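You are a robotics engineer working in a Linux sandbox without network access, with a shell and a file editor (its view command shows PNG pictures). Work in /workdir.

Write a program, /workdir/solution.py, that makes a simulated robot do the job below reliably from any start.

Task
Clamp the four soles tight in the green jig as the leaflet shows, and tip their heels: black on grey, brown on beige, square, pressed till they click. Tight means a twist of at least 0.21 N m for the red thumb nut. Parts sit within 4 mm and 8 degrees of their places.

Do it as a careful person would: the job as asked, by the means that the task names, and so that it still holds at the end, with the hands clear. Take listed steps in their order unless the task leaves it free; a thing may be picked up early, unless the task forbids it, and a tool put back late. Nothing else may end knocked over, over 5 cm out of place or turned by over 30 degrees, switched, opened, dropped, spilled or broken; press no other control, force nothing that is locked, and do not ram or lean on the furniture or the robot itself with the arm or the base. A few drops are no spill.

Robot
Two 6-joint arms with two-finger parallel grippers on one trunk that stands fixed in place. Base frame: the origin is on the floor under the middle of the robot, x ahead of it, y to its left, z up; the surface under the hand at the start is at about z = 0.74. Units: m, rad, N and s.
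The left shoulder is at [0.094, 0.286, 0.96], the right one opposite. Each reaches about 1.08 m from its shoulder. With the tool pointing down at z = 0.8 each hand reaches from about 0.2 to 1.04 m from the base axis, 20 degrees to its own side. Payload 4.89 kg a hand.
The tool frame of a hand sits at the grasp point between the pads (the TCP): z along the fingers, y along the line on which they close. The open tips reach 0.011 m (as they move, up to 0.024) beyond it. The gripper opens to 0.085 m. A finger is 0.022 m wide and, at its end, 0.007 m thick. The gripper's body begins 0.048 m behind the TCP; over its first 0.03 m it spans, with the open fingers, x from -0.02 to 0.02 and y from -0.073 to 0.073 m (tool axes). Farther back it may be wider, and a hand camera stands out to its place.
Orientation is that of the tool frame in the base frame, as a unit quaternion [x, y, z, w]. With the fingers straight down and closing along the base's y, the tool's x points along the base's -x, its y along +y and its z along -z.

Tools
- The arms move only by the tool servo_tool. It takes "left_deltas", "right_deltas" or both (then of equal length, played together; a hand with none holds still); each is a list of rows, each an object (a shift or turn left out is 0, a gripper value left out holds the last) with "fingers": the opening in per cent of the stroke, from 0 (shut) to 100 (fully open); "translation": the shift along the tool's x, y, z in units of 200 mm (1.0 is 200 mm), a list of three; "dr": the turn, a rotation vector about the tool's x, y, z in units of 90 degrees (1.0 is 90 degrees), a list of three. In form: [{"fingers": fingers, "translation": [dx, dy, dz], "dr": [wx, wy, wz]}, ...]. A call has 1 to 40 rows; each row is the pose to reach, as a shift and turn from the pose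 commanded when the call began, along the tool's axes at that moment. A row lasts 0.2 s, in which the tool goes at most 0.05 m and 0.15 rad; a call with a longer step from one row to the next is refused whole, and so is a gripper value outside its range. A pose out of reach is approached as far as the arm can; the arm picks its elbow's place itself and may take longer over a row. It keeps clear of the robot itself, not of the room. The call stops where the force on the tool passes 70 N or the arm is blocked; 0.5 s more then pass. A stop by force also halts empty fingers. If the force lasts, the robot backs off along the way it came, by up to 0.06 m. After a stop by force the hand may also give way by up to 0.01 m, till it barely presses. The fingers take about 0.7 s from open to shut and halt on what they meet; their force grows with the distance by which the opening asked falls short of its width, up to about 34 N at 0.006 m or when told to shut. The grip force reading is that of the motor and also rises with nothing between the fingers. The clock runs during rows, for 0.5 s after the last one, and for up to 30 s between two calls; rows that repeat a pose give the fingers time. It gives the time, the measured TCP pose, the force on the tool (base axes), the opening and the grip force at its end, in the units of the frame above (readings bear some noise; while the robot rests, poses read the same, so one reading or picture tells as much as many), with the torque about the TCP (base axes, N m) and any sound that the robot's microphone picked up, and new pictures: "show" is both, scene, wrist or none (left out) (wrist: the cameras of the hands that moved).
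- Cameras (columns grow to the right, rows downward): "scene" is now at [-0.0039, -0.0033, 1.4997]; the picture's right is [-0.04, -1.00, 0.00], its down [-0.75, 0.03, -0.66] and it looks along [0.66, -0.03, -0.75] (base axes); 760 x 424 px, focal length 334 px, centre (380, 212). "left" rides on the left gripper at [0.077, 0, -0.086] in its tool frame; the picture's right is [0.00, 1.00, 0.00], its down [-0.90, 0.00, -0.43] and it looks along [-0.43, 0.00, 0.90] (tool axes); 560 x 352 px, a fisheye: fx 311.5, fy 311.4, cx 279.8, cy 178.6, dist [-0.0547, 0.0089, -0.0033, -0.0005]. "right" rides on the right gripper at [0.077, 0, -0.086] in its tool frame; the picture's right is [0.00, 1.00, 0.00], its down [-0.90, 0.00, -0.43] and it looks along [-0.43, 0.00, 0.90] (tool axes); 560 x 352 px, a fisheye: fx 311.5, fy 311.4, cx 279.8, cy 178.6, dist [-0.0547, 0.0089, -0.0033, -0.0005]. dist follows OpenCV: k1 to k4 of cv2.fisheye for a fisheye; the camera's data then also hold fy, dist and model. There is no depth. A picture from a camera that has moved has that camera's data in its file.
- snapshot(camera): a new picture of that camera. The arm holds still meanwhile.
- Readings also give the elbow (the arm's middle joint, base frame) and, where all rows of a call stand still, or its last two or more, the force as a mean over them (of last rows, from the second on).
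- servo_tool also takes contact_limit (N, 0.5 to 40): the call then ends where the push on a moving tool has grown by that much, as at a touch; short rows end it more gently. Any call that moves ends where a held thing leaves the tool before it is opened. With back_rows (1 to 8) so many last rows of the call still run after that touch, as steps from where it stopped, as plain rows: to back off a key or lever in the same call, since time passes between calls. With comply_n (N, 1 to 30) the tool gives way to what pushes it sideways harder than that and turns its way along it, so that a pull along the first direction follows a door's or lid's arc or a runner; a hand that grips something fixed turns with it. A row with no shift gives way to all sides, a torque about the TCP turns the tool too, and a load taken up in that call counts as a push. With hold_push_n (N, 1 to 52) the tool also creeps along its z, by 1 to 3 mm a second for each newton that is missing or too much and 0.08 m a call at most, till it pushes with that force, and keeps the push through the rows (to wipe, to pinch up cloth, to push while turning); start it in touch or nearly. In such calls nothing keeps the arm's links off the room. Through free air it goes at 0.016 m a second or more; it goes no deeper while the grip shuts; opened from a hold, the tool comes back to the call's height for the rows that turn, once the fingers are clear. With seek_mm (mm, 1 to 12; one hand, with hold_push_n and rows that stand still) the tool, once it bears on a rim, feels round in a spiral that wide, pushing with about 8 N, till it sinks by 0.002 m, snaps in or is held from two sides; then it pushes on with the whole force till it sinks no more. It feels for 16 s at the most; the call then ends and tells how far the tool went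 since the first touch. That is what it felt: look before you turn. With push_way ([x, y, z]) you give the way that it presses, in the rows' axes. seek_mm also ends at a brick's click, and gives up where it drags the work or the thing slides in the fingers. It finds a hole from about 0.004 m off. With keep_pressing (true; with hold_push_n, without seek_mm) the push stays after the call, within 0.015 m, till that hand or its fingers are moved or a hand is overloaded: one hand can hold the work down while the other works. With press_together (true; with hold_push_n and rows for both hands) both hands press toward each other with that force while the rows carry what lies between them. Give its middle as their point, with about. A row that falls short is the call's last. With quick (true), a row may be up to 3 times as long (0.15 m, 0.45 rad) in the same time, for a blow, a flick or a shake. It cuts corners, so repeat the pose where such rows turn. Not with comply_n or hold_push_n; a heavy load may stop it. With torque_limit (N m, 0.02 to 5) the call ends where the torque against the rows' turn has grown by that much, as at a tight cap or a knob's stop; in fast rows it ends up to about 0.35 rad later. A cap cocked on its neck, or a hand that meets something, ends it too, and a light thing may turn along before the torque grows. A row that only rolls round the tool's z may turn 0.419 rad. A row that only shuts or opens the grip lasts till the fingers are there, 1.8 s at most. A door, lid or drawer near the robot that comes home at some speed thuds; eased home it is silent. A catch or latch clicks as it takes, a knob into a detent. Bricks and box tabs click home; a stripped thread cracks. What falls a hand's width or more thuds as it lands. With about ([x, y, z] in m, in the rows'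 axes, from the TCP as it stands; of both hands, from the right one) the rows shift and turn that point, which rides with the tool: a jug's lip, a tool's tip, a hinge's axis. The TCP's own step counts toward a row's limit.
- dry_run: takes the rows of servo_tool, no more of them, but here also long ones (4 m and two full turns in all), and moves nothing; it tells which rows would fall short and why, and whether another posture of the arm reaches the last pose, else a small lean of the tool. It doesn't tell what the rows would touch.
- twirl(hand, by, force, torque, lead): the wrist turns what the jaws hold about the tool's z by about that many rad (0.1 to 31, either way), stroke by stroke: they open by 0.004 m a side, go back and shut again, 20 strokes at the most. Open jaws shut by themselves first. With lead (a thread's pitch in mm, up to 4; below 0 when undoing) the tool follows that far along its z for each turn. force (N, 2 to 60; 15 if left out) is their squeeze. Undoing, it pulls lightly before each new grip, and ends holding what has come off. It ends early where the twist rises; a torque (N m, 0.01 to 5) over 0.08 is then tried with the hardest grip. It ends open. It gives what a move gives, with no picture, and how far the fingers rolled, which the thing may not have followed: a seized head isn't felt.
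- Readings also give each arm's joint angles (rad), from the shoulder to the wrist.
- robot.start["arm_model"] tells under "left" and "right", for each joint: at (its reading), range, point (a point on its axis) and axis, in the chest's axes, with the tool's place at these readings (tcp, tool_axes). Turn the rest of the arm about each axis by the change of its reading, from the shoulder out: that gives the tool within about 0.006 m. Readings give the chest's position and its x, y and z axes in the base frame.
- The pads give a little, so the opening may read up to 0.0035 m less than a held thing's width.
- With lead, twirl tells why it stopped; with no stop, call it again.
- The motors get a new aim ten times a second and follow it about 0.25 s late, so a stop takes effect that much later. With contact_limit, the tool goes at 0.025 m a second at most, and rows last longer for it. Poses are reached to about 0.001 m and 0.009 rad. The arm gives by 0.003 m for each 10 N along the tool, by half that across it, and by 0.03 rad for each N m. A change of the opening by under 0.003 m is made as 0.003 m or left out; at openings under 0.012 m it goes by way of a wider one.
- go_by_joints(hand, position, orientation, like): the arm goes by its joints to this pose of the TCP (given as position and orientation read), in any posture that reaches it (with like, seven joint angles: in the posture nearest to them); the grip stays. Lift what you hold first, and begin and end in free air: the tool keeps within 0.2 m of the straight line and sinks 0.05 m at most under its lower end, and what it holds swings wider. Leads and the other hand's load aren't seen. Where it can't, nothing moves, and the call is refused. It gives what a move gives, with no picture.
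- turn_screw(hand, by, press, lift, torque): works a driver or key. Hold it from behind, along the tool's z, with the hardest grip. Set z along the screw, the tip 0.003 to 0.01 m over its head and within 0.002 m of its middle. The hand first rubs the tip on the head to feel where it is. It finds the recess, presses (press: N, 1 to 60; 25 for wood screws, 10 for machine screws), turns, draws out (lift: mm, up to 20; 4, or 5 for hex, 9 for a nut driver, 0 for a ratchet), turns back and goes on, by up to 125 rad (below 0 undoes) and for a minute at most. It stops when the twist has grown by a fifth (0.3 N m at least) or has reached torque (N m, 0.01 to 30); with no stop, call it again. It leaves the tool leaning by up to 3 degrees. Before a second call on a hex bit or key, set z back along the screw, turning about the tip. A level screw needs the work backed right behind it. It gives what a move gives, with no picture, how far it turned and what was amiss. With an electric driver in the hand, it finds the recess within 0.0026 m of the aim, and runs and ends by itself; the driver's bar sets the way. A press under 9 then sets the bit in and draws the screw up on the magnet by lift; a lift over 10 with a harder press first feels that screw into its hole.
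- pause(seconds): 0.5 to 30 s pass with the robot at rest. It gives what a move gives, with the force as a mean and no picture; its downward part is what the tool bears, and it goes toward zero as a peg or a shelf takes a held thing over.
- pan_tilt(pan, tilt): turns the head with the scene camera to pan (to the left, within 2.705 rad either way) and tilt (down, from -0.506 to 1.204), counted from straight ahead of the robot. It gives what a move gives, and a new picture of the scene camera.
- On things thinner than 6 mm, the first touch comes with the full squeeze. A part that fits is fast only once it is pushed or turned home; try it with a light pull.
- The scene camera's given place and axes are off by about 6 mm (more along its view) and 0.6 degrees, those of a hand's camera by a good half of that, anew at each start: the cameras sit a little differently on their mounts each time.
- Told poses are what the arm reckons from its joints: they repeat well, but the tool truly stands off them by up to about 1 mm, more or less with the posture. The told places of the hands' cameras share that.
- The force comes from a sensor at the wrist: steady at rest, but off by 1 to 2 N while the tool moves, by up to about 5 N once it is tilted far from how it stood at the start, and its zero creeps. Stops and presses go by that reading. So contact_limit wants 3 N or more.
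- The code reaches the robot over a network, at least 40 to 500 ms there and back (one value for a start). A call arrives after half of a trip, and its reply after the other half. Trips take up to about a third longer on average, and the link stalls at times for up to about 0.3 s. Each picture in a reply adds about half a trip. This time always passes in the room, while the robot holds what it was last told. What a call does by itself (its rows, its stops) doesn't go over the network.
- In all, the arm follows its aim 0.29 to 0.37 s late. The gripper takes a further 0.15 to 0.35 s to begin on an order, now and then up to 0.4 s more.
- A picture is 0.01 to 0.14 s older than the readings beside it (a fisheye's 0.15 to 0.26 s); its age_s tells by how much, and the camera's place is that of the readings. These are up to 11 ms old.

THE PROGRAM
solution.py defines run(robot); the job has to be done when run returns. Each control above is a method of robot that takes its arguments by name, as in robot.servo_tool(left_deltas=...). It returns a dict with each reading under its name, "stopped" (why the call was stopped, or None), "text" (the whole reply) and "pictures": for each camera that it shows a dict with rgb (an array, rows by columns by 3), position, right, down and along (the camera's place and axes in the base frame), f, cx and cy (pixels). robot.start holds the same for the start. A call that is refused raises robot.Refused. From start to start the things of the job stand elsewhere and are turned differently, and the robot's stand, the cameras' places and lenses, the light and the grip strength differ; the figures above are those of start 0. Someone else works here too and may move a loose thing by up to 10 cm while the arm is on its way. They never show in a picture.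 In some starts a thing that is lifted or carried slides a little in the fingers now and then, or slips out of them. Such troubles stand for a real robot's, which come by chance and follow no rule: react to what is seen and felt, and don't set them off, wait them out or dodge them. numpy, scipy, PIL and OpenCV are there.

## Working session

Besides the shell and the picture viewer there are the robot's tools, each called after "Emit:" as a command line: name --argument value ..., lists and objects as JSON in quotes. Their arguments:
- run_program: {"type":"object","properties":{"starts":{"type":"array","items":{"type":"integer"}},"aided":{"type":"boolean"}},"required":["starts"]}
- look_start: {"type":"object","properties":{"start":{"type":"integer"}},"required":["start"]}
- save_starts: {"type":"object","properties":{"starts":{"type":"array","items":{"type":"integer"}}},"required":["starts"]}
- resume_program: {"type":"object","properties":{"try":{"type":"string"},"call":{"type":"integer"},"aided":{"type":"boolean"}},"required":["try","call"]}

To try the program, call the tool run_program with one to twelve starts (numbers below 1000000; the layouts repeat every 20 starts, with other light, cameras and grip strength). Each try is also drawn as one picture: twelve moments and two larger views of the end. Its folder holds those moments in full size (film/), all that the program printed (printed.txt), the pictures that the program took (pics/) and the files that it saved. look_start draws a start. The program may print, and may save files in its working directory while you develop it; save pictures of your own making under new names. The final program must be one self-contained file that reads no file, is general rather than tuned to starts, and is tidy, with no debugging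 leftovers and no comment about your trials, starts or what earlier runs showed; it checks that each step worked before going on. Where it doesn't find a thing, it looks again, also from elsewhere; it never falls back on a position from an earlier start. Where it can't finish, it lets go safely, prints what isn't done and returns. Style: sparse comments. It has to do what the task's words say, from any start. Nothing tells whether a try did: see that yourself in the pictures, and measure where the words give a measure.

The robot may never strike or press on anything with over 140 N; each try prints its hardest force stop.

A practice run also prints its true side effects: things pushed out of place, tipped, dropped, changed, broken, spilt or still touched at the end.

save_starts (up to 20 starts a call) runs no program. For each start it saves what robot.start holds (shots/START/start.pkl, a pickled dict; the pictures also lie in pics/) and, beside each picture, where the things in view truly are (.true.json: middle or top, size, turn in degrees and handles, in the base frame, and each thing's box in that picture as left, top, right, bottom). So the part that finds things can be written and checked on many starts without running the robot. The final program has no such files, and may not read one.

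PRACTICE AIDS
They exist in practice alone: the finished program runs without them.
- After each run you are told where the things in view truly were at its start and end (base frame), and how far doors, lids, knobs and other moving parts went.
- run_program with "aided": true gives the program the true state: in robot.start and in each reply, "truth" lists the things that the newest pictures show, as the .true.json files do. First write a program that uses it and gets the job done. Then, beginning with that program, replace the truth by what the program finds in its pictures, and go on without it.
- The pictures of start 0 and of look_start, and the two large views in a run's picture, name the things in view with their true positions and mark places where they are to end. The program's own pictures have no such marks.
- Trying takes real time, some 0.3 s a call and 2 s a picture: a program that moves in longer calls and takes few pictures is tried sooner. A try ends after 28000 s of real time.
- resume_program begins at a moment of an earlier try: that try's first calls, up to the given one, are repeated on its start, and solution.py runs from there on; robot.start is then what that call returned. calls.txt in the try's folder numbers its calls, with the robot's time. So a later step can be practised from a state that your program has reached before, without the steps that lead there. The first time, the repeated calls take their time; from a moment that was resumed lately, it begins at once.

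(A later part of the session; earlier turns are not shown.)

```bash
cd /workdir; cat src/a_base.py src/a_models.py src/b_view.py src/c_fit.py
```

```text
"""Clamp four soles in the green jig and tip their heels, as the leaflet shows."""
import collections
import contextlib
import functools
import itertools
import math

import cv2
import numpy as np
from scipy.spatial.transform import Rotation

TABLE = 0.74
UP = np.array([0.0, 0.0, 1.0])
FULL_OPENING = 0.085


class Trouble(Exception):
    """A step went wrong; it is looked at afresh and tried again."""


# ---------------------------------------------------------------- geometry

def turned(vector):
    return cv2.Rodrigues(np.asarray(vector, float))[0]


def turn_of(matrix):
    return Rotation.from_matrix(matrix[:3, :3]).as_rotvec()


def rigid(turn, place):
    pose = np.eye(4)
    pose[:3, :3], pose[:3, 3] = turn, place
    return pose


def placed(place, yaw=0.0, pitch=0.0, roll=0.0):
    return rigid(turned([0, 0, yaw]) @ turned([0, pitch, 0]) @ turned([roll, 0, 0]), place)


def shifted(pose, by):
    return rigid(pose[:3, :3], pose[:3, 3] + by)


def inverse(pose):
    return rigid(pose[:3, :3].T, -pose[:3, :3].T @ pose[:3, 3])


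def apply(pose, points):
    return np.asarray(points, float) @ pose[:3, :3].T + pose[:3, 3]


def heading(pose):
    return math.atan2(pose[1, 0], pose[0, 0])


def tilt(pose):
    return math.acos(np.clip(pose[2, 2], -1, 1))


def unrolled(pose):
    return placed(pose[:3, 3], heading(pose), -math.asin(pose[2, 0]))


def wrapped(angle, period=2 * math.pi):
    return (angle + period / 2) % period - period / 2


def apart(a, b):
    return math.hypot(a[0] - b[0], a[1] - b[1])


def box(x, y, z):
    return np.array(list(itertools.product(x, y, z)), float)


def circle(centre, radius, count=16):
    angles = np.arange(count) * 2 * math.pi / count
    return centre + radius * np.stack([np.cos(angles), np.sin(angles), 0 * angles], 1)


def cylinder(x, y, radius, z, count=16):
    return np.vstack([circle(np.array([x, y, level]), radius, count) for level in z])


def skin(corners, spacing):
    """Points on the faces of the box round these corners."""
    ticks = [np.linspace(low, high, math.ceil((high - low) / spacing) + 1)
             for low, high in zip(corners.min(0), corners.max(0))]
    points = np.stack(np.meshgrid(*ticks), -1).reshape(-1, 3)
    return points[((points == corners.min(0)) | (points == corners.max(0))).any(1)]


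def overlap(solids, others):
    """Whether two sets of solids share ground, seen from above."""
    hulls = [[cv2.convexHull(np.float32(solid[:, :2] * 1000)) for solid in group] for group in (solids, others)]
    return any(cv2.intersectConvexConvex(*pair)[0] > 1 for pair in itertools.product(*hulls))


DOWN = placed([0, 0, 0], pitch=math.pi)


def tool_pose(place, yaw=0.0, pitch=0.0, roll=0.0):
    """Fingers down; at yaw 0 the camera is on the robot's side, and a positive pitch lowers it."""
    return placed(place, yaw, -pitch, roll) @ DOWN


def tool_angles(pose):
    return Rotation.from_matrix((pose @ DOWN)[:3, :3]).as_euler("ZYX") * [1, -1, 1]


def finger_reach(opening):
    """How far the finger ends stand beyond the grasp point."""
    return math.sqrt(0.05749 ** 2 - (opening / 2 - 0.0055) ** 2) - 0.033


def finger_solids(opening):
    inner, end = opening / 2, finger_reach(opening)
    finger = [box((-0.011, 0.011), (inner, inner + 0.007), (end - 0.007, end)),
              box((-0.011, 0.011), (inner, inner + 0.012), (end - 0.04, end - 0.007)),
              box((-0.016, 0.016), (inner, inner + 0.032), (end - 0.062, end - 0.04)),
              box((-0.02, 0.02), (0.04, 0.06), (-0.095, end - 0.062)),
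              box((-0.012, 0.012), (0.06, 0.073), (-0.095, end - 0.08))]
    return finger + [solid * [1, -1, 1] for solid in finger] + [box((-0.02, 0.02), (-0.045, 0.045), (-0.1, -0.048))]


@functools.lru_cache(maxsize=64)
def hand_points(opening):
    """Points all over the hand, its wrist and its camera, in the tool's frame."""
    solids = finger_solids(opening) + [box((-0.057, -0.036), (-0.018, 0.018), (-0.122, -0.082)),
                                       box((0.04, 0.099), (-0.02, 0.02), (-0.12, -0.08))]
    wrist = cylinder(0, 0, 0.04, np.arange(-0.29, -0.095, 0.01), 24)
    return np.vstack([wrist] + [skin(solid, min(0.01, max(0.003, np.ptp(solid, axis=0).min() / 3))) for solid in solids])


# ---------------------------------------------------------------- the kit
# The jig's frame lies on its plate between the studs, x toward the heels.

PLATE = box((-0.172, 0.103), (-0.19, 0.19), (-0.012, 0))
JIG_TOP = TABLE + 0.012
SLOTS = (0.1425, 0.0475, -0.0475, -0.1425)
STUDS = (0.095, -0.095)
JIG_SOLIDS = ([PLATE, box((-0.171, -0.142), (-0.185, 0.185), (0, 0.011))]
              + [cylinder(x, slot + y, 0.004, (0, 0.011))
                 for slot in SLOTS for x, y in ((0.058, 0.03), (0.058, -0.03), (0.092, 0))]
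              + [cylinder(0, y, radius, (0, top)) for y in STUDS for radius, top in ((0.009, 0.012), (0.004, 0.042))])
JIG_MARKS = ([(cylinder(0.0618, slot, 0.023, [0], 32), "tan") for slot in SLOTS]
             + [(cylinder(-0.109, slot, 0.017, [0], 32), colour) for slot, colour in zip(SLOTS, ("white", "yellow") * 2)])
RING = np.array([0.1056, 0, 0.0457])
LABEL = np.array([-0.0702, 0, 0.016])
SOLE_WIDTHS = ((-0.121, 0.021), (-0.09, 0.033), (-0.07, 0.039), (-0.045, 0.043), (-0.02, 0.041), (0.0, 0.033),
               (0.025, 0.023), (0.05, 0.022), (0.09, 0.025), (0.11, 0.021), (0.125, 0.009))


class Thing:
    """A loose thing.

    solids: what to keep clear of. marks: outlines and colours that a top view shows, sought at these yaws and levels.
    parts: what is fitted to the pictures, the pose giving by about the leeway; a true fit has at least this support.
    frame: the jig's pose as the arm that last saw the thing reckons it. seen: measured closely and left alone since.
    last: the last place where it surely was.
    """
    cell, yaws, levels = 0.004, [0.0], [TABLE]
    leeway, support = (0.002, 0.002, 0.002, 0.0, 0.0, 0.1), 0.6

    def __init__(self, name):
        self.name, self.pose, self.frame, self.last = name, None, None, None
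        self.seen = self.fast = False

    @property
    def place(self):
        return self.pose[:3, 3]

    def standing(self):
        return [] if self.pose is None else [apply(self.pose, solid) for solid in self.solids]

    def belongs(self, in_jig):
        return True

    def parts_at(self, pose):
        return self.parts

    def guesses(self, pose):
        return [(pose, self.leeway)]

    def upsets(self, pose):
        """Guesses for the case that it lies tipped over where this pose fits it badly."""
        return []


class Part(Thing):
    """A thing that goes to a seat in the jig, in any of its turns, and rests up to `proud` above it till made fast.

    The pads close on the point, their ends one of the depths below it; held, it reads between the widths.
    """
    point, alongs, rolls, distance, partings = np.zeros(3), [0.0], [0.0], 0.14, None
    turns, proud, play, slant, askew = [0.0], 0.0, 0.003, 0.025, 0.09
    touch, pace, graze, shy = 5, 0.002, 4, 0.0035

    def __init__(self, name, seat=None):
        super().__init__(name)
        self.seat, self.failed_grasps = seat, []

    def off_seat(self, pose=None):
        return inverse(self.frame @ self.seat) @ (self.pose if pose is None else pose)

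    def over_seat(self, pose):
        return self.frame is not None and self.seat is not None and math.hypot(*self.off_seat(pose)[:2, 3]) < 0.006

    def sits(self):
        """Whether it is believed to be in its seat."""
        if self.pose is None or not self.over_seat(self.pose):
            return False
        off = self.off_seat()
        square = min(abs(wrapped(heading(off) - turn)) for turn in self.turns) < self.askew
        return square and tilt(off) < self.slant and math.hypot(*off[:2, 3]) < self.play and -0.004 < off[2, 3] < self.proud + 0.004

    def upright(self):
        return tilt(self.pose) < 0.3

    def body(self):
        return np.vstack([skin(solid, 0.006) for solid in self.solids])

    def grip_axes(self):
        return [self.pose[:3, 1], -self.pose[:3, 1]]

    def rightings(self, hold):
        """Rolls of the tool for laying it down from a rough hold, each with a cost."""
        return [(0.0, 0.0)]

    def leans(self):
        return 0.0, 0.15, -0.15, 0.3, -0.3, 0.45

    def ways_down(self, hold):
        """Pitches of the tool for setting it down, each with a cost."""
        return [(-lean_of(hold), 0.0)]


def lean_of(hold):
    """How far a held thing is tipped about the closing line while the fingers point down."""
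    return math.atan2(hold[0, 2], -hold[2, 2])


class Sole(Part):
    """Its frame lies under its middle, x toward the heel."""
    yaws, levels = np.radians(np.arange(0, 360, 4)), [TABLE + 0.004, JIG_TOP + 0.01]
    leeway, support = (0.002, 0.002, 0.002, 0.003, 0.015, 0.03), 0.7
    solids = [np.vstack([box([x], (-width, width), (0, top)) for x, width in SOLE_WIDTHS[first:last]])
              for first, last, top in ((0, 6, 0.017), (5, 7, 0.016), (6, 8, 0.012), (7, 11, 0.01))]
    solids += [cylinder(x, 0, radius, (0, top)) for x, radius, top in ((0.1, 0.023, 0.013), (0.103, 0.017, 0.02), (0.105, 0.012, 0.027))]
    solids += [box((0.097, 0.114), (-0.0085, 0.0085), (0, RING[2]))]
    room = [box((-0.14, 0.02), (-0.052, 0.052), [0]), box((0.005, 0.053), (-0.06, 0.06), [0]), box((0, 0.143), (-0.035, 0.035), [0])]
    depths, alongs = (0.0045, 0.002), (0.0, -0.01, 0.012)
    openings, partings, width, widths = (0.078, 0.068, 0.06), (0.06,), 0.036, (0.028, 0.056)

    def __init__(self, hand, colour, slot):
        super().__init__(f"{hand} {colour} sole", placed([-0.0387, slot, 0]))
        self.point = np.array([0.029, 0.0016 if hand == "left" else -0.0016, 0.008])
        label = circle(LABEL, 0.017, 32), "white" if hand == "left" else "yellow"
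        self.parts = [label, (circle(RING, 0.00535), "steel")]
        rim = [(x, side * width, 0.016) for side in (1, -1) for x, width in SOLE_WIDTHS[:9][::side]]
        self.marks = [(np.array(rim), colour), label]

    def guesses(self, pose):
        level = placed(pose[:3, 3], heading(pose))
        others = [level @ placed(LABEL, yaw, pitch) @ placed(-LABEL)
                  for pitch in (0, -0.06, 0.06) for yaw in np.radians([0, 3, -3, 6, -6, 9, -9])]
        return [(guess, self.leeway) for guess in [unrolled(pose)] + others]

    def upsets(self, pose):
        line = (RING - LABEL) / np.linalg.norm(RING - LABEL)
        return [pose @ rigid(turned(roll * line), LABEL) @ placed(-LABEL) for roll in (0.33, -0.33)]


class Bar(Part):
    yaws, levels = np.radians(np.arange(0, 180, 2)), [TABLE + 0.01, JIG_TOP + 0.025]
    leeway, support = (0.002, 0.002, 0.002, 0.003, 0.03, 0.05), 0.62
    solids = [box((-0.175, 0.175), (-0.012, 0.012), (-0.007, 0.007))]
    room = [box((-0.18, 0.18), (-0.016, 0.016), [0]), box((-0.02, 0.02), (-0.034, 0.034), [0])]
    marks = [(solids[0][1::2], "steel")]
    parts = marks + [(cylinder(x, 0, 0.0045, [0.0062]), "hole") for x in STUDS]
    depths, rolls, turns = (0.005, 0.002, -0.001), (0.0, 0.12, -0.12), (0.0, math.pi)
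    openings, width, widths = (0.036, 0.031), 0.024, (0.018, 0.027)

    def __init__(self):
        super().__init__("clamp bar", placed([0, 0, 0.021], math.pi / 2))

    def over_seat(self, pose):
        return abs(pose[2, 1]) < 0.12 and super().over_seat(pose)

    def parts_at(self, pose):
        if abs(pose[2, 2]) > 0.5:
            return self.marks if self.over_seat(pose) else self.parts
        narrow = [math.copysign(0.012, pose[2, 1])]
        return [(box(span, narrow, (-0.007, 0.007)), "steel") for span in ((-0.175, 0.175), (-0.175, -0.13), (0.13, 0.175))]

    def guesses(self, pose):
        if self.over_seat(pose):
            return [(unrolled(pose), (0.0, *self.leeway[1:]))]
        return [(unrolled(pose) @ placed([x, 0, 0]), self.leeway) for x in (0, 0.005, -0.005, 0.01, -0.01, 0.015, -0.015)]

    def upsets(self, pose):
        return [unrolled(pose) @ placed([x, y, 0.003], roll=roll)
                for x in (0, 0.007, -0.007) for y in (0, 0.005, -0.005) for roll in (0.4, -0.4, 0.85, -0.85, math.pi / 2)]

    def grip_axes(self):
        return [axis for axis in super().grip_axes() if abs(axis[2]) < 0.3]

    def rightings(self, hold):
        roll = wrapped(math.atan2(hold[1, 2], -hold[2, 2]), math.pi)
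        return [(np.clip(roll, -most, most), cost) for most, cost in ((0.75, 0.0), (0.62, 1.0), (0.0, 5.0))]


class Small(Part):
    """A flat head on a stem, which may topple and lie at one of the rests; its frame lies in the middle of the head."""
    cell, distance, play, slant, pace, graze = 0.002, 0.075, 0.004, 0.33, 0.001, 1.5
    room = [box((-0.04, 0.04), (-0.04, 0.04), [0])]

    def guesses(self, pose):
        yaw = heading(pose) if abs(pose[2, 2]) > 0.9 else 0.0
        leans = (0.0, 0.1) if self.over_seat(pose) and self.off_seat(pose)[2, 3] > 0.002 else (0.0,)
        return [(placed(pose[:3, 3], yaw + more), (0.002, 0.002, 0.002, lean, lean, 0.3)) for lean in leans for more in self.yaws]

    def body(self):
        return np.vstack(self.solids)

    def grip_axes(self):
        axes = [side * self.pose[:3, axis] for axis in (0, 1) for side in (1, -1)]
        return [axis for axis in axes if abs(axis[2]) < 0.72]

    def leans(self):
        return super().leans() + (() if self.upright() else (-0.5, -0.65, -0.8, -0.95, -1.1))

    def ways_down(self, hold):
        rests = [side * rest for rest in self.rests for side in (1, -1) if rest < tilt(self.pose) + 0.3]
        return [(wrapped(rest - lean_of(hold)), 3 * abs(rest)) for rest in [0.0] + rests]


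class Nut(Small):
    levels, rests = TABLE + np.array([0.011, 0.025, 0.04, 0.055]), [math.pi / 2, math.pi]
    solids = [cylinder(0, 0, 0.0148, (-0.0056, 0.0062), 24), cylinder(0, 0, 0.008, (-0.0126, 0))]
    parts = [(cylinder(0, 0, 0.0148, (-0.0052, 0.0062), 32), "red")]
    marks = [(cylinder(0, 0, 0.013, [0.005]), "red")]
    depths, openings, width, widths = (0.0085, 0.006, 0.004), (0.044, 0.037), 0.029, (0.026, 0.032)
    turns, proud, askew, touch = np.radians(np.arange(0, 360, 30)), 0.007, math.pi, 4

    def __init__(self, stud):
        super().__init__("red nut", placed([0, stud, 0.0408]))
        self.twists = 0

    def grip_axes(self):
        across = np.cross(UP, self.pose[:3, 2])
        if np.linalg.norm(across) < 0.3:
            return list(circle(np.zeros(3), 1, 12))
        return [side * across / np.linalg.norm(across) for side in (1, -1)]

    def stem_shows(self, view, pose):
        """How well the picture bears out the hub's end and the hole's mouth."""
        def redness(height, radius):
            ring = apply(pose, circle(height * UP, radius))
            return likeness(view.sample(view.tones, view.project(ring)[None]), "red").mean()

        facing = pose[:3, 2] @ view.toward(pose[:3, 3])
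        mouth = 0.0062 if facing < 0 else -0.0126
        return redness(-0.0116, 0.007) + abs(facing) * (redness(mouth, 0.0052) - redness(mouth, 0.003))


class Tip(Small):
    yaws, levels = np.radians([0, 30, 60]), TABLE + np.array([0.004, 0.015, 0.027, 0.04])
    support, rests = 0.52, [0.98, 1.45, math.pi / 2, math.pi]
    solids = [np.vstack([box((-x, x), (-y, y), (-0.0024, 0.0024)) for x, y in ((0.0089, 0.008), (0.008, 0.0089))]),
              cylinder(0, 0, 0.0015, (-0.0142, 0), 8)]
    depths, openings, width, widths = (0.0055, 0.004, 0.0025, 0.001), (0.028, 0.023), 0.018, (0.0155, 0.02)
    turns, proud, askew, touch, shy = np.radians([0, 90, 180, 270]), 0.0055, 0.11, 3, 0.002

    def __init__(self, colour):
        super().__init__(f"{colour} tip")
        head = np.vstack([box((-x, x), (-y, y), (-0.001, 0.0022)) for x, y in ((0.0087, 0.0077), (0.0077, 0.0087))])
        self.parts, self.marks = [(head, colour)], [(cylinder(0, 0, 0.007, [0.002]), colour + "ish")]

    def stem_shows(self, view, pose):
        """How clearly the picture shows the peg as a streak; behind the head it needn't."""
        ray = view.toward(pose[:3, 3])
        across = np.cross(pose[:3, 2], ray)
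        peg = apply(pose, np.linspace(-0.004, -0.012, 9)[:, None] * UP)
        lines = peg[:, None] + np.linspace(-0.0045, 0.0045, 19)[:, None] * across / np.linalg.norm(across)
        profile = view.sample(view.tones, view.project(lines)).mean(0)
        left, right = profile[6:13] - profile[:7], profile[6:13] - profile[12:]
        streak = np.linalg.norm(np.minimum(np.abs(left), np.abs(right)) * (left * right > 0), axis=1).max()
        return max(streak, 0.1) if pose[:3, 2] @ ray < -0.7 else streak


class Holder(Thing):
    yaws = np.radians(np.arange(0, 180, 5))
    support = 0.5
    solids = [box((-0.08, 0.08), (-0.02, 0.02), (0, 0.012))]
    solids += [cylinder(x, 0, 0.0054, (0, 0.026)) for x in (-0.054, -0.018, 0.018, 0.054)]
    marks = [(solids[0], "beige")]
    parts = marks + [(socket[16:], "steel") for socket in solids[1:]]


class Leaflet(Thing):
    """It stands behind the jig, so far to the side; its frame lies in the middle of its front foot."""
    yaws = np.radians(np.arange(-30, 31, 2))
    leeway, support = (0.003, 0.0, 0.0, 0.0, 0.0, 0.03), 0.3
    solids = [box((0.193 * part, 0.2), (-0.21, 0.21), (0, 0.265 * (part + 0.0125))) for part in np.arange(0, 1, 0.0125)]
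    marks = [(box((0, 0.04), (-0.21, 0.21), [0.002]), "steel")]
    parts = [(np.vstack([box([0], (-0.21, 0.21), [0]), box([0.03], (-0.21, 0.21), [0.041])]), "steel")]

    def __init__(self, name, aside):
        super().__init__(name)
        self.aside = aside

    def belongs(self, in_jig):
        return in_jig[0, 3] > 0.148 and self.aside[0] <= abs(in_jig[1, 3]) < self.aside[1]

    def guesses(self, pose):
        return [(pose @ placed([x, 0, 0]), self.leeway) for x in (0, 0.007, -0.007)]


# ---------------------------------------------------------------- cameras

# Mean and spread of log(red / green), log(blue / green) and log brightness, the last against the table's.
COLOURS = {
    "table": ((-0.27, 0.19, 0.0), (0.13, 0.1, 1.1)),
    "jig": ((-0.35, -0.10, -0.15), (0.17, 0.09, 0.9)),
    "white": ((0.0, -0.02, 0.65), (0.1, 0.09, 0.45)),
    "yellow": ((0.16, -1.1, 0.25), (0.17, 0.55, 0.5)),
    "tan": ((0.16, -0.32, 0.05), (0.1, 0.11, 0.55)),
    "beige": ((0.22, -0.36, 0.05), (0.1, 0.13, 0.7)),
    "grey": ((0.02, 0.12, -0.3), (0.09, 0.07, 0.5)),
    "steel": ((0.0, 0.0, 0.3), (0.09, 0.08, 0.6)),
    "black": ((0.01, 0.05, -0.85), (0.12, 0.1, 0.7)),
    "brown": ((0.45, -0.27, -0.5), (0.18, 0.18, 0.7)),
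    "blackish": ((-0.05, 0.05, -0.96), (0.21, 0.11, 0.72)),
    "brownish": ((0.4, -0.21, -0.55), (0.23, 0.25, 0.6)),
    "red": ((1.1, -0.1, -0.5), (0.5, 0.25, 0.9)),
    "hole": ((0.0, 0.05, -1.5), (0.3, 0.3, 1.2)),
}


def likeness(tones, colour):
    mean, spread = np.array(COLOURS[colour], np.float32)
    return 1 / (1 + (((tones - mean) / spread) ** 2).sum(-1) ** 3)


def tones_of(rgb):
    """The picture's log colours, freed of the cast and exposure that the table and jig show."""
    red, green, blue = np.moveaxis(np.log(cv2.GaussianBlur(rgb, (0, 0), 0.8) + 4), -1, 0)
    tones = np.stack([red - green, blue - green, (red + green + blue) / 3], -1)
    off = np.vstack([tones[::4, ::4].reshape(-1, 3) - COLOURS[name][0] for name in ("table", "jig")])
    cast = np.zeros(3)
    for width in (0.14, 0.1, 0.07):
        near = np.linalg.norm((off - cast)[:, :2], axis=1) < width
        cast = np.median(off[near], 0) if near.any() else cast
    return (tones - cast).astype(np.float32)


def picture_axes(picture):
    u, _, vt = np.linalg.svd(np.array([picture["right"], picture["down"], picture["along"]], float).T)
    return u @ vt


class Lens:
    """Where a hand's camera sits: a shift from the grasp point and a small turn, in the camera's axes."""

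    def __init__(self, picture, grasp_point):
        self.told = np.r_[(picture["position"] - np.array(grasp_point)) @ picture_axes(picture), 0, 0, 0]
        self.mount = self.told.copy()


class View:
    def __init__(self, picture, lens=None, tool=None, opening=0.0):
        self.rgb = picture["rgb"].astype(np.float32)
        self.tones = tones_of(self.rgb)
        self.focus = np.array([picture["f"], picture.get("fy", picture["f"])])
        self.centre = np.array([picture["cx"], picture["cy"]])
        self.bend = picture.get("dist")
        self.told = rigid(picture_axes(picture), picture["position"] if lens is None else tool[:3, 3])
        self.lens, self.tool, self.opening = lens, tool, opening
        self.place()
        self.mask_hand()

    def place(self):
        mount = np.zeros(6) if self.lens is None else self.lens.mount
        self.pose = self.told @ rigid(turned(mount[3:]), mount[:3])
        self.eye = self.pose[:3, 3]

    def mask_hand(self):
        """Marks the pixels that the hand leaves open."""
        hidden = np.zeros(self.rgb.shape[:2], np.uint8)
        for solid in finger_solids(self.opening) if self.lens else ():
            cv2.fillConvexPoly(hidden, cv2.convexHull(self.project(apply(self.tool, skin(solid, 0.02))).astype(np.int32)), 1)
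        self.open = 1 - cv2.dilate(hidden, np.ones((9, 9))).astype(np.float32)

    def bent(self, angle):
        return np.polyval([*self.bend[::-1], 1], angle * angle)

    def project(self, points):
        local = (np.asarray(points, float) - self.eye) @ self.pose[:3, :3]
        if self.bend is None:
            scale = 1 / np.maximum(local[..., 2], 1e-6)
        else:
            across = np.hypot(local[..., 0], local[..., 1]) + 1e-12
            angle = np.minimum(np.arctan2(across, local[..., 2]), 1.4)
            scale = angle * self.bent(angle) / across
        return self.centre + self.focus * local[..., :2] * scale[..., None]

    def grain(self):
        """For each pixel, the form that tells how clearly an edge runs across a given normal."""
        dx, dy = (cv2.Sobel(self.tones, -1, *order, scale=1 / 8) for order in ((1, 0), (0, 1)))
        form = np.stack([(dx * dx).sum(-1), 2 * (dx * dy).sum(-1), (dy * dy).sum(-1)], -1)
        return form / (form[..., :1] + form[..., 2:] + 0.0016) * self.open[..., None]

    def toward(self, point):
        return (point - self.eye) / np.linalg.norm(point - self.eye)

    def shows(self, points):
        return self.sample(self.open, self.project(points)[None])[0]

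    def sample(self, layer, pixels):
        pixels = np.clip(pixels, -9, 9999).astype(np.float32)
        return cv2.remap(layer, pixels[..., 0], pixels[..., 1], cv2.INTER_LINEAR)


# ---------------------------------------------------------------- fitting shapes to pictures

def outline(view, pose, solid):
    """Points along the outline of a convex solid, in its own frame, with their pixels and outward normals."""
    rays = apply(pose, solid) - view.eye
    toward = rays.mean(0) / np.linalg.norm(rays.mean(0))
    flat = rays @ np.linalg.svd(toward[None])[2][1:].T / np.maximum(rays @ toward, 1e-4)[:, None]
    corners = solid[cv2.convexHull(flat.astype(np.float32) * 1000, returnPoints=False)[:, 0]]
    corners = np.vstack([corners, corners[:1]])
    run = np.r_[0, np.linalg.norm(np.diff(view.project(apply(pose, corners)), axis=0), axis=1).cumsum()]
    count = int(np.clip(run[-1] / 2.5, 12, 150))
    at = (np.arange(count) + 0.5) / count * run[-1]
    points, ahead = (np.stack([np.interp(at + step, run, axis) for axis in corners.T], 1) for step in (0, 0.05))
    pixels = view.project(apply(pose, points))
    normals = (view.project(apply(pose, ahead)) - pixels)[:, ::-1] * [1, -1]
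    normals /= np.linalg.norm(normals, axis=1, keepdims=True) + 1e-12
    return points, pixels, normals * np.sign(((pixels - pixels.mean(0)) * normals).sum())


class Edges:
    """Where a view shows the rim of a solid's colour, within reach (pixels) of its outline."""

    def __init__(self, view, pose, solid, colour, reach):
        points, pixels, normals = outline(view, pose, solid)
        steps = np.arange(-reach - 2, reach + 2.1, 0.5)
        lines = pixels[:, None] + steps[:, None] * normals[:, None]
        seen = view.sample(view.open, lines).min(1) > 0.9
        along = normals[:, None, ::-1] * [1, -1]
        rgb = sum(view.sample(view.rgb, lines + shift * along) for shift in (-1, 0, 1)) / 3
        alike = likeness(view.sample(view.tones, lines), colour)
        slope = np.linalg.norm(rgb[:, 5:-3] - rgb[:, 3:-5], axis=-1)
        rim = alike[:, :-8] - alike[:, 8:]
        best = (slope * (rim + 0.1 * alike[:, :-8])).argmax(1)
        rows = np.arange(len(best))
        near = np.abs(np.arange(slope.shape[1]) - best[:, None]) <= 3
        weight = near * np.maximum(slope - 0.6 * slope[rows, best, None], 0) + 1e-9
        found = seen & (rim[rows, best] > 0.25)
        self.view, self.tried = view, seen.sum()
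        self.points, self.normals = points[found], normals[found]
        self.offsets = ((pixels * normals).sum(1) + weight @ steps[4:-4] / weight.sum(1))[found]

    def misses(self, pose):
        return (self.view.project(apply(pose, self.points)) * self.normals).sum(1) - self.offsets


def nudged(pose, change):
    return pose @ rigid(turned(change[3:]), change[:3])


def solve(misses, leeway, scale):
    """The change, held within about the leeway, that makes the misses least; far misses count little."""
    change = np.zeros(len(leeway))
    for _ in range(5):
        now = misses(change * leeway)
        slopes = np.stack([(misses((change + 1e-3 * unit) * leeway) - now) / 1e-3 if free else 0 * now
                           for unit, free in zip(np.eye(len(leeway)), leeway)], 1)
        weighted = slopes.T / (1 + (now / scale) ** 2)
        change -= np.linalg.solve(weighted @ slopes + np.eye(len(leeway)), weighted @ now + change)
    return change * leeway


def fit(views, pose, parts, leeway, reaches=(6, 3, 2)):
    """Moves the pose till the parts' outlines lie on the pictures' edges; also gives the share that do."""
    for reach in reaches:
        edges = [[Edges(view, pose, solid, colour, reach) for view in views] for solid, colour in parts]
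        found = [(index, edge) for index, part in enumerate(edges) for edge in part if len(edge.points)]
        if not found:
            return pose, 0.0

        def misses(change):
            moved, swell = nudged(pose, change[:6]), change[6:]
            return np.concatenate([edge.misses(moved) + swell[index] for index, edge in found])

        pose = nudged(pose, solve(misses, np.r_[leeway, [0.2] * len(parts)], reach / 4)[:6])
    return pose, np.mean([support(part, pose) for part in edges])


def support(edges, pose):
    good = sum((1 / (1 + edge.misses(pose) ** 4)).sum() for edge in edges)
    return good / max(sum(edge.tried for edge in edges), 10)


def slide(views, pose, solids, step, count):
    """Shifts two joined solids on a grid till their silhouette lies best on edges of any colour; gives how well, too."""
    shifts = step * np.stack(np.meshgrid(*[np.arange(-count, count + 1)] * 3), -1).reshape(-1, 3)
    scores = 0
    for view in views:
        rims = [outline(view, pose, solid)[1:] for solid in solids]
        outer = [((pixels[:, None] - others) * normals).sum(-1).max(1) > 0.5 for (pixels, _), (others, normals) in zip(rims, rims[::-1])]
        pixels, normals = (np.vstack(values)[np.concatenate(outer)] for values in zip(*rims))
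        moves = view.project(pose[:3, 3] + shifts) - view.project(pose[:3, 3])
        reach = np.abs(moves).max() + 0.01
        half = int(np.clip(reach / 1.2, 3, 15))
        grid = np.stack(np.meshgrid(*[np.linspace(-reach, reach, 2 * half + 1)] * 2), -1).reshape(-1, 1, 2)
        weights = np.float32(normals[:, [0, 0, 1]] * normals[:, [0, 1, 1]] / len(normals))
        chart = view.sample(view.grain, grid + pixels).reshape(2 * half + 1, 2 * half + 1, -1) @ weights.ravel()
        scores = scores + view.sample(chart, (moves / reach + 1)[None] * half)[0] / len(views)
    return shifted(pose, shifts[scores.argmax()]), scores.max()


def tumble(views, place, solids):
    """The pose of a small thing that may lie any way up near this place, with how well its silhouette shows."""
    rough = [slide(views, placed(place, *np.radians([yaw, pitch])), solids, 0.0012, 7)
             for pitch in (0, 30, 56, 90, 124, 150, 180) for yaw in range(0, 360 if pitch % 180 else 90, 15)]
    fine = []
    for pose, _ in sorted(rough, key=lambda found: -found[1])[:4]:
        best = slide(views, pose, solids, 0.0004, 3)
        for angle, axis, side in itertools.product((0.16, 0.08, 0.04), np.eye(3), (1, -1)):
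            other = slide(views, best[0] @ rigid(turned(side * angle * axis), 0), solids, 0.0004, 3)
            best = max(best, other, key=lambda found: found[1])
        fine.append(best)
    return max(fine, key=lambda found: found[1])


def calibrate(views, jig):
    """Finds the camera's seat on the hand and the jig's pose together, from the marks on the jig."""
    lens = views[0].lens
    leeway = np.array([0.003, 0.003, 0.003, 0.005, 0.005, 0.005, 0.01, 0.01, 0, 0, 0, 0.03])
    for reach in (20, 12, 6, 3, 2):
        edges = [Edges(view, jig, solid, colour, reach) for view in views for solid, colour in JIG_MARKS]
        mount = lens.mount

        def misses(change):
            lens.mount = mount + change[:6]
            for view in views:
                view.place()
            return np.concatenate([edge.misses(nudged(jig, change[6:])) for edge in edges])

        change = solve(misses, leeway, reach / 4)
        misses(change)
        jig = nudged(jig, change[6:])
    for view in views:
        view.mask_hand()
    return jig, support(edges, jig)
```

```bash
cd /workdir; cat src/c_search.py src/d_arm.py src/e_terrain.py
```

```text
# ---------------------------------------------------------------- searching

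class Plan:
    """Views laid over each other as a map of the table between two corners."""

    def __init__(self, views, low, high, cell):
        self.views, self.low, self.cell, self.laid = views, np.array(low[:2]), cell, {}
        self.xs, self.ys = (np.arange(low[axis], high[axis], cell) for axis in (0, 1))

    def grid(self, height):
        return np.stack(np.broadcast_arrays(self.xs[:, None], self.ys, height), -1)

    def lay(self, height):
        """For each view, its tones at this height and how much they count."""
        if height not in self.laid:
            grid = self.grid(height)
            self.laid = {height: []}
            for view in self.views:
                pixels = view.project(grid)
                weight = view.sample(view.open, pixels) / ((grid - view.eye) ** 2).sum(-1) ** 2
                self.laid[height].append((view.sample(view.tones, pixels), weight.astype(np.float32)))
        return self.laid[height]

    def layer(self, colour, height, doubt=1e-3):
        """How like the colour the views are; where they weigh little against the doubt, it fades."""
        laid = self.lay(height)
        return sum(likeness(tones, colour) * weight for tones, weight in laid) / (sum(weight for _, weight in laid) + doubt)

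    def bare(self, height):
        """Where some view shows table or jig through this height, and where any view reaches."""
        laid = self.lay(height)
        bare = [(likeness(tones, "table") + likeness(tones, "jig") > 0.5) & (weight > 1) for tones, weight in laid]
        return np.any(bare, 0), np.any([weight > 1 for _, weight in laid], 0)

    def table_top(self, frame):
        """The corners of the rectangle, square to the frame, round the largest patch of table and jig."""
        mask = self.layer("table", TABLE) + self.layer("jig", TABLE) > 0.5
        mask = cv2.morphologyEx(mask.astype(np.uint8), cv2.MORPH_OPEN, np.ones((5, 5)))
        patches = cv2.connectedComponents(cv2.dilate(mask, np.ones((11, 11))))[1] * mask
        points = apply(inverse(frame), self.grid(0)[patches == np.bincount(patches.ravel())[1:].argmax() + 1])
        return np.float32(apply(frame, box(*np.percentile(points, [0.1, 99.9], 0).T[:2], [0]))[[0, 1, 3, 2], :2])

    def strips(self, mask, top):
        """The mask as solids of this height."""
        steps = np.argwhere(np.diff(mask, axis=1, prepend=False, append=False)).reshape(-1, 4)
        return [box(self.low[0] + self.cell * (row + np.array([-0.5, 0.5])),
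                    self.low[1] + self.cell * (np.array([first, last]) - 0.5), [top]) for row, first, _, last in steps]

    def stencil(self, corners, yaw):
        """Weighs what lies inside the outline against a band round it."""
        if len(np.unique(corners[:, 2])) > 1 or len(corners) == 4:
            corners = corners[cv2.convexHull(corners[:, :2].astype(np.float32), returnPoints=False)[:, 0]]
        corners = apply(placed([0, 0, 0], yaw), corners)[:, 1::-1] / self.cell
        half = int(np.abs(corners).max()) + 5
        inside = np.zeros((2 * half + 1,) * 2, np.float32)
        cv2.fillPoly(inside, [np.rint((corners + half) * 16).astype(np.int32)], 1, shift=4)
        band = cv2.dilate(inside, np.ones((7, 7))) - inside
        return inside / inside.sum() - 0.7 * band / band.sum()

    def matches(self, marks, yaws, levels, least, allowed=None, near=None):
        """Poses at which the marks show, best first; those near the given place count more."""
        best = np.zeros((len(self.xs), len(self.ys)), np.float32)
        how, doubt = np.zeros(best.shape + (2,)), 20 if self.views[0].lens else 1e-3
        for level in levels:
            layers = [self.layer(colour, level + corners[:, 2].max(), doubt) for corners, colour in marks]
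            for yaw in yaws:
                scores = [cv2.filter2D(layer, -1, self.stencil(corners, yaw), borderType=cv2.BORDER_CONSTANT)
                          for layer, (corners, _) in zip(layers, marks)]
                score = 1 / np.mean(1 / np.maximum(scores, 1e-3), 0)
                how[score > best + 1e-3] = level, yaw
                best = np.maximum(best, score)
        peaks = np.argwhere((best == cv2.dilate(best, np.ones((11, 11)))) & (best > least))
        if near is not None:
            best += np.maximum(0.35 - np.hypot(self.xs[:, None] - near[0], self.ys - near[1]), 0)
        found = [(placed([self.xs[i], self.ys[j], how[i, j, 0]], how[i, j, 1]), best[i, j]) for i, j in peaks]
        found = [(pose, score) for pose, score in found if allowed is None or allowed(pose)]
        return sorted(found, key=lambda match: -match[1])[:12]


def middles(thing, pose):
    return apply(pose, [solid.mean(0) for solid, _ in thing.parts_at(pose)])


def locate(views, thing, pose):
    """The best fit of the thing near this pose, with its support."""
    best = pose, thing.leeway, 0.0
    for guess, leeway in thing.guesses(pose):
        found, share = fit(views, guess, thing.parts_at(guess), leeway)
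        if share > best[2] + 0.02:
            best = found, leeway, share
        if share > 0.8:
            break
    leeway = 0.003, 0.003, 0.003, 0.05, *thing.leeway[4:]
    for guess in thing.upsets(best[0]):
        if best[2] > 0.93:
            break
        found, share = fit(views, guess, thing.parts_at(guess), leeway)
        if share > best[2] + 0.04 and abs(found[2, 1]) > 0.12:
            best = found, leeway, share
    return fit(views, best[0], thing.parts_at(best[0]), best[1], (2, 2))


# ---------------------------------------------------------------- arms

class Arm:
    def __init__(self, robot, side):
        self.robot, self.side = robot, side
        self.outward = 1 if side == "left" else -1
        self.model = {key: np.array(value, float) for key, value in robot.start["arm_model"][side].items()}
        self.chest = rigid(np.array(robot.start["chest axes"]).T, robot.start["chest position"])
        self.bases = [apply(self.chest, model["point"][0]) for model in map(robot.start["arm_model"].get, ("left", "right"))]
        self.lens = Lens(robot.start["pictures"][side], robot.start[side + "_position"])
        self.take(robot.start)
        self.aim = self.pose
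        self.sight = self.jig = self.load = self.hold = self.least = self.origin = None
        self.parked, self.barred = False, []

    def take(self, reply):
        self.reply = reply
        turn = Rotation.from_quat(reply[self.side + "_orientation"]).as_matrix()
        self.pose = rigid(turn, reply[self.side + "_position"])
        self.joints = np.array(reply[self.side + "_joint angles"], float)
        self.opening = reply[self.side + "_gripper_width"]
        self.force = np.array(reply[self.side + "_contact_force"], float)
        self.torque = np.array(reply[self.side + "_wrist_torque"], float)
        self.stopped = reply["stopped"] or ""
        if "out of reach" in reply["text"]:
            self.stopped += "out of reach"
            self.barred.append(self.pose)

    def forward(self, joints):
        pose, axes, points = self.chest, [], []
        for axis, point, angle in zip(self.model["axis"], self.model["point"], joints - self.model["at"]):
            axes.append(pose[:3, :3] @ axis)
            points.append(apply(pose, point))
            turn = turned(axis * angle)
            pose = pose @ rigid(turn, point - turn @ point)
        return pose @ rigid(self.model["tool_axes"].T, self.model["tcp"]), np.array(axes), np.array(points)

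    def posture(self, goal, spare=0.02):
        """Joint angles for this tool pose, within their ranges and clear of the robot with something to spare, or None."""
        wrist = apply(goal, -0.29 * UP)
        if (wrist[0] < 0.19 + spare / 2 or min(apart(wrist, base) for base in self.bases) < 0.22 + 2 * spare
                or any(np.abs((goal - pose) * [1, 1, 1, 6]).max() < 10 * spare for pose in self.barred)):
            return None
        joints = self.model["at"].copy()
        joints[6] = joints[0] + self.outward * tool_angles(goal)[0]
        for _ in range(30):
            pose, axes, points = self.forward(joints)
            error = np.r_[goal[:3, 3] - pose[:3, 3], turn_of(goal @ inverse(pose))]
            if np.abs(error).max() < 1e-3:
                joints[6] = wrapped(joints[6])
                low, high = self.model["range"].T
                free = (low < high) * (0.02 + spare)
                easy = (joints[3] > 0.25 + 5 * spare and abs(joints[5] - math.pi / 2) < 1.29 - 2 * spare
                        and points[4:6, 2].min() > TABLE + 0.09 + spare / 2)
                return joints if easy and (joints >= low + free).all() and (joints <= high - free).all() else None
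            jacobian = np.hstack([np.cross(axes, pose[:3, 3] - points), axes]).T
            step = jacobian.T @ np.linalg.solve(jacobian @ jacobian.T + 1e-4 * np.eye(6), error)
            joints += step / max(1, np.abs(step).max() / 0.4)
        return None

    def coordinates(self, pose, joints=None):
        """Place and angles of a tool pose, its yaw counted as the wrist has to turn."""
        joints = self.posture(pose, 0) if joints is None else joints
        if joints is None:
            raise Trouble("a place is out of reach")
        angles = tool_angles(pose)
        wrist = self.outward * (joints[6] - joints[0])
        angles[0] = wrist + wrapped(angles[0] - wrist)
        return np.r_[pose[:3, 3], angles]

    def here(self):
        return self.coordinates(self.aim, self.joints)

    def servo(self, rows, **options):
        try:
            self.take(self.robot.servo_tool(**{self.side + "_deltas": rows}, **options))
        except self.robot.Refused as refusal:
            raise Trouble(f"a move was refused: {refusal}")
        if self.stopped:
            self.aim = self.pose

    def follow(self, corners, step=0.04, opening=None, rest=2, show=None, **options):
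        """Goes through these coordinates in straight legs, resting at each; tells whether it got there unstopped."""
        poses, last = [], self.here()
        for corner in corners:
            change = np.abs(corner - last)
            if change.max() > 1e-6 or corner is corners[-1]:
                count = max(1, math.ceil(max(np.linalg.norm(change[:3]) / step, change[3:].sum() / 0.14)))
                poses += [tool_pose(row[:3], *row[3:]) for row in np.linspace(last, corner, count + 1)[1:]]
                poses += poses[-1:] * rest
                last = corner
        while poses:
            batch, poses = poses[:40], poses[40:]
            rows = []
            for pose in batch:
                change = inverse(self.aim) @ pose
                rows.append({"translation": (change[:3, 3] / 0.2).tolist(),
                             "dr": (turn_of(change) / (math.pi / 2)).tolist()})
                if opening is not None:
                    rows[-1]["fingers"] = 100 * opening / FULL_OPENING
            self.aim = batch[-1]
            self.servo(rows, **options, **({"show": show} if show and not poses else {}))
            if self.stopped:
                return False
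        if np.abs(self.pose - self.aim)[:3, 3].max() > 0.003:
            self.aim = self.pose
        return True

    def shift(self, by, **options):
        return self.follow([self.here() + np.r_[by, 0, 0, 0]], **options)

    def withdraw(self):
        """Draws the fingers up, along their own faces."""
        across = self.pose[:3, 1]
        self.shift(0.03 * (UP - across[2] * across) / math.hypot(*across[:2]), step=0.015, rest=0)

    def lower(self, height, touch, step):
        """Feels its way down to this height; tells by how much a touch kept it above."""
        drop = self.pose[2, 3] - height
        if drop > 0:
            self.shift(-drop * UP, step=max(step, drop / 36), contact_limit=touch)
        return self.pose[2, 3] - height

    def push(self, force, rows, **options):
        """Presses straight down with this force."""
        self.servo([{}] * rows, hold_push_n=force, push_way=(-UP @ self.pose[:3, :3]).tolist(), **options)
        self.aim = self.pose

    def twirl(self, by, torque):
        try:
            self.take(self.robot.twirl(hand=self.side, by=by, force=15, torque=torque, lead=math.copysign(PITCH, by)))
        except self.robot.Refused as refusal:
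            raise Trouble(f"a turn was refused: {refusal}")
        self.aim = self.pose

    def settle(self, goal, within=0.0005):
        """Takes out what the tool stands off the goal in free air."""
        for _ in range(3):
            off = goal[:3, 3] - self.pose[:3, 3]
            twist = turn_of(goal @ inverse(self.pose))
            if np.abs(off).max() < within and np.abs(twist).max() < 10 * within:
                break
            aim = rigid(turned(twist) @ self.aim[:3, :3], self.aim[:3, 3] + off)
            self.follow([self.coordinates(aim, self.joints)], rest=1)

    def grip(self, opening):
        aim = self.aim
        for _ in range(3):
            self.servo([{"fingers": 100 * opening / FULL_OPENING}])
            if not self.stopped:
                break
        self.aim = aim

    def picture(self):
        if self.side not in self.reply.get("pictures", {}):
            self.servo([{}], show="wrist")
        self.sight = View(self.reply["pictures"][self.side], self.lens, self.pose, self.opening)
        return self.sight

    def sees(self, tool, points):
        """Whether the camera would show all these points with the tool at that pose."""
        return self.sight.shows(apply(self.sight.tool @ inverse(tool), points)).min() > 0.5

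    def eye(self, tool):
        return apply(tool @ inverse(self.sight.tool), self.sight.eye)


# ---------------------------------------------------------------- room to move

LANES = ((0, 0.04), (0, -0.13), (0, -0.17), (1, 0.23), (1, -0.23))


class Terrain:
    """Heights of all that stands on the table, up to the wall behind it."""
    CELL = 0.001
    CORNER = np.array([0.1, -0.95])
    SIZE = np.array([1250, 1900])

    def __init__(self, solids, wall=math.inf):
        self.wall = wall
        heights = np.full(self.SIZE, TABLE, np.float32)
        for solid in sorted(solids, key=lambda points: points[:, 2].max()):
            outline = cv2.convexHull(np.ascontiguousarray(self.cells(solid)[:, ::-1]))
            cv2.fillConvexPoly(heights, outline, float(solid[:, 2].max()))
        self.grown = {0: heights}

    def cells(self, points):
        return np.rint((points[..., :2] - self.CORNER) / self.CELL).astype(np.int32)

    def heights(self, points, margin=0):
        """The top of everything within margin (mm) of each point."""
        if margin not in self.grown:
            disc = cv2.getStructuringElement(cv2.MORPH_ELLIPSE, (2 * margin + 1,) * 2)
            self.grown[margin] = cv2.dilate(self.grown[0], disc)
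        cells = np.clip(self.cells(points), 0, self.SIZE - 1)
        return self.grown[margin][cells[..., 0], cells[..., 1]] + (points[..., 0] > self.wall)

    def headroom(self, points, margin=0):
        return float((points[..., 2] - self.heights(points, margin)).min())

    def clearance(self, points):
        """The widest margin (mm) with which the points are free; below 0, how deep they dip in."""
        for margin in (9, 6, 4, 3, 2, 1, 0):
            room = self.headroom(points, margin)
            if room > 0.001:
                return margin
        return 1000 * room - 1

    def level(self, row, points, gap):
        """The lowest height of a tool that has these coordinates otherwise."""
        return gap - self.headroom(apply(tool_pose([*row[:2], 0], *row[3:]), points), 9)

    def skim(self, rows, points, gap):
        """These coordinates, as low as the tool passes, with ramps up and down."""
        distance = np.abs(np.arange(len(rows)) - np.arange(len(rows))[:, None])
        heights = ([self.level(row, points, gap) for row in rows] - 0.01 * np.maximum(distance - 1, 0)).max(1)
        return np.column_stack([rows[:, :2], heights, rows[:, 3:]])


def short_steps(corners):
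    return np.vstack([np.linspace(first, last, math.ceil(apart(first, last) / 0.014 + 10 * np.abs(last - first)[3:].sum()) + 1)
                      for first, last in zip(corners, corners[1:])])


def route(arm, goal, terrain, points, jig):
    """A low and short way to the goal, straight or along a lane beside or across the jig, best well within reach.

    A load keeps near the ground, and a small one away from the pockets between the soles.
    """
    start, end = arm.here(), arm.coordinates(goal)
    ways, best, lowest = [[start, end]], None, math.inf
    for axis, offset in LANES if jig is not None else ():
        ways.append([start, *(np.where(np.arange(6) == axis, jig[axis, 3] + offset, corner) for corner in (start, end)), end])
    for corners in ways:
        way = rows = terrain.skim(short_steps(corners), points, 0.015)
        level = rows[:, 2].max()
        cost = max(level, min(start[2], end[2])) + 0.02 * sum(map(apart, corners, corners[1:]))
        if arm.load is None:
            way = [np.r_[corner[:2], max(corner[2], level), corner[3:]] for corner in corners]
            rows = short_steps(way)
        else:
            over = apply(inverse(jig), rows[:, :3])[:, :2]
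            pockets = ((over > PLATE.min(0)[:2]) & (over < [0.02, PLATE[:, 1].max()])).all(1)
            cost += rows[:, 2].mean() + 0.0005 * len(rows) + 0.01 * pockets.sum() * isinstance(arm.load, Small)
        for pose in (tool_pose(row[:3], *row[3:]) for row in rows[:3:-2]):
            if cost < lowest and arm.posture(pose) is None:
                cost += math.inf if arm.posture(pose, 0) is None else 0.02
        if cost < lowest:
            best, lowest = list(way), cost
    if best is None:
        raise Trouble("there is no free way")
    return best + [end]
```

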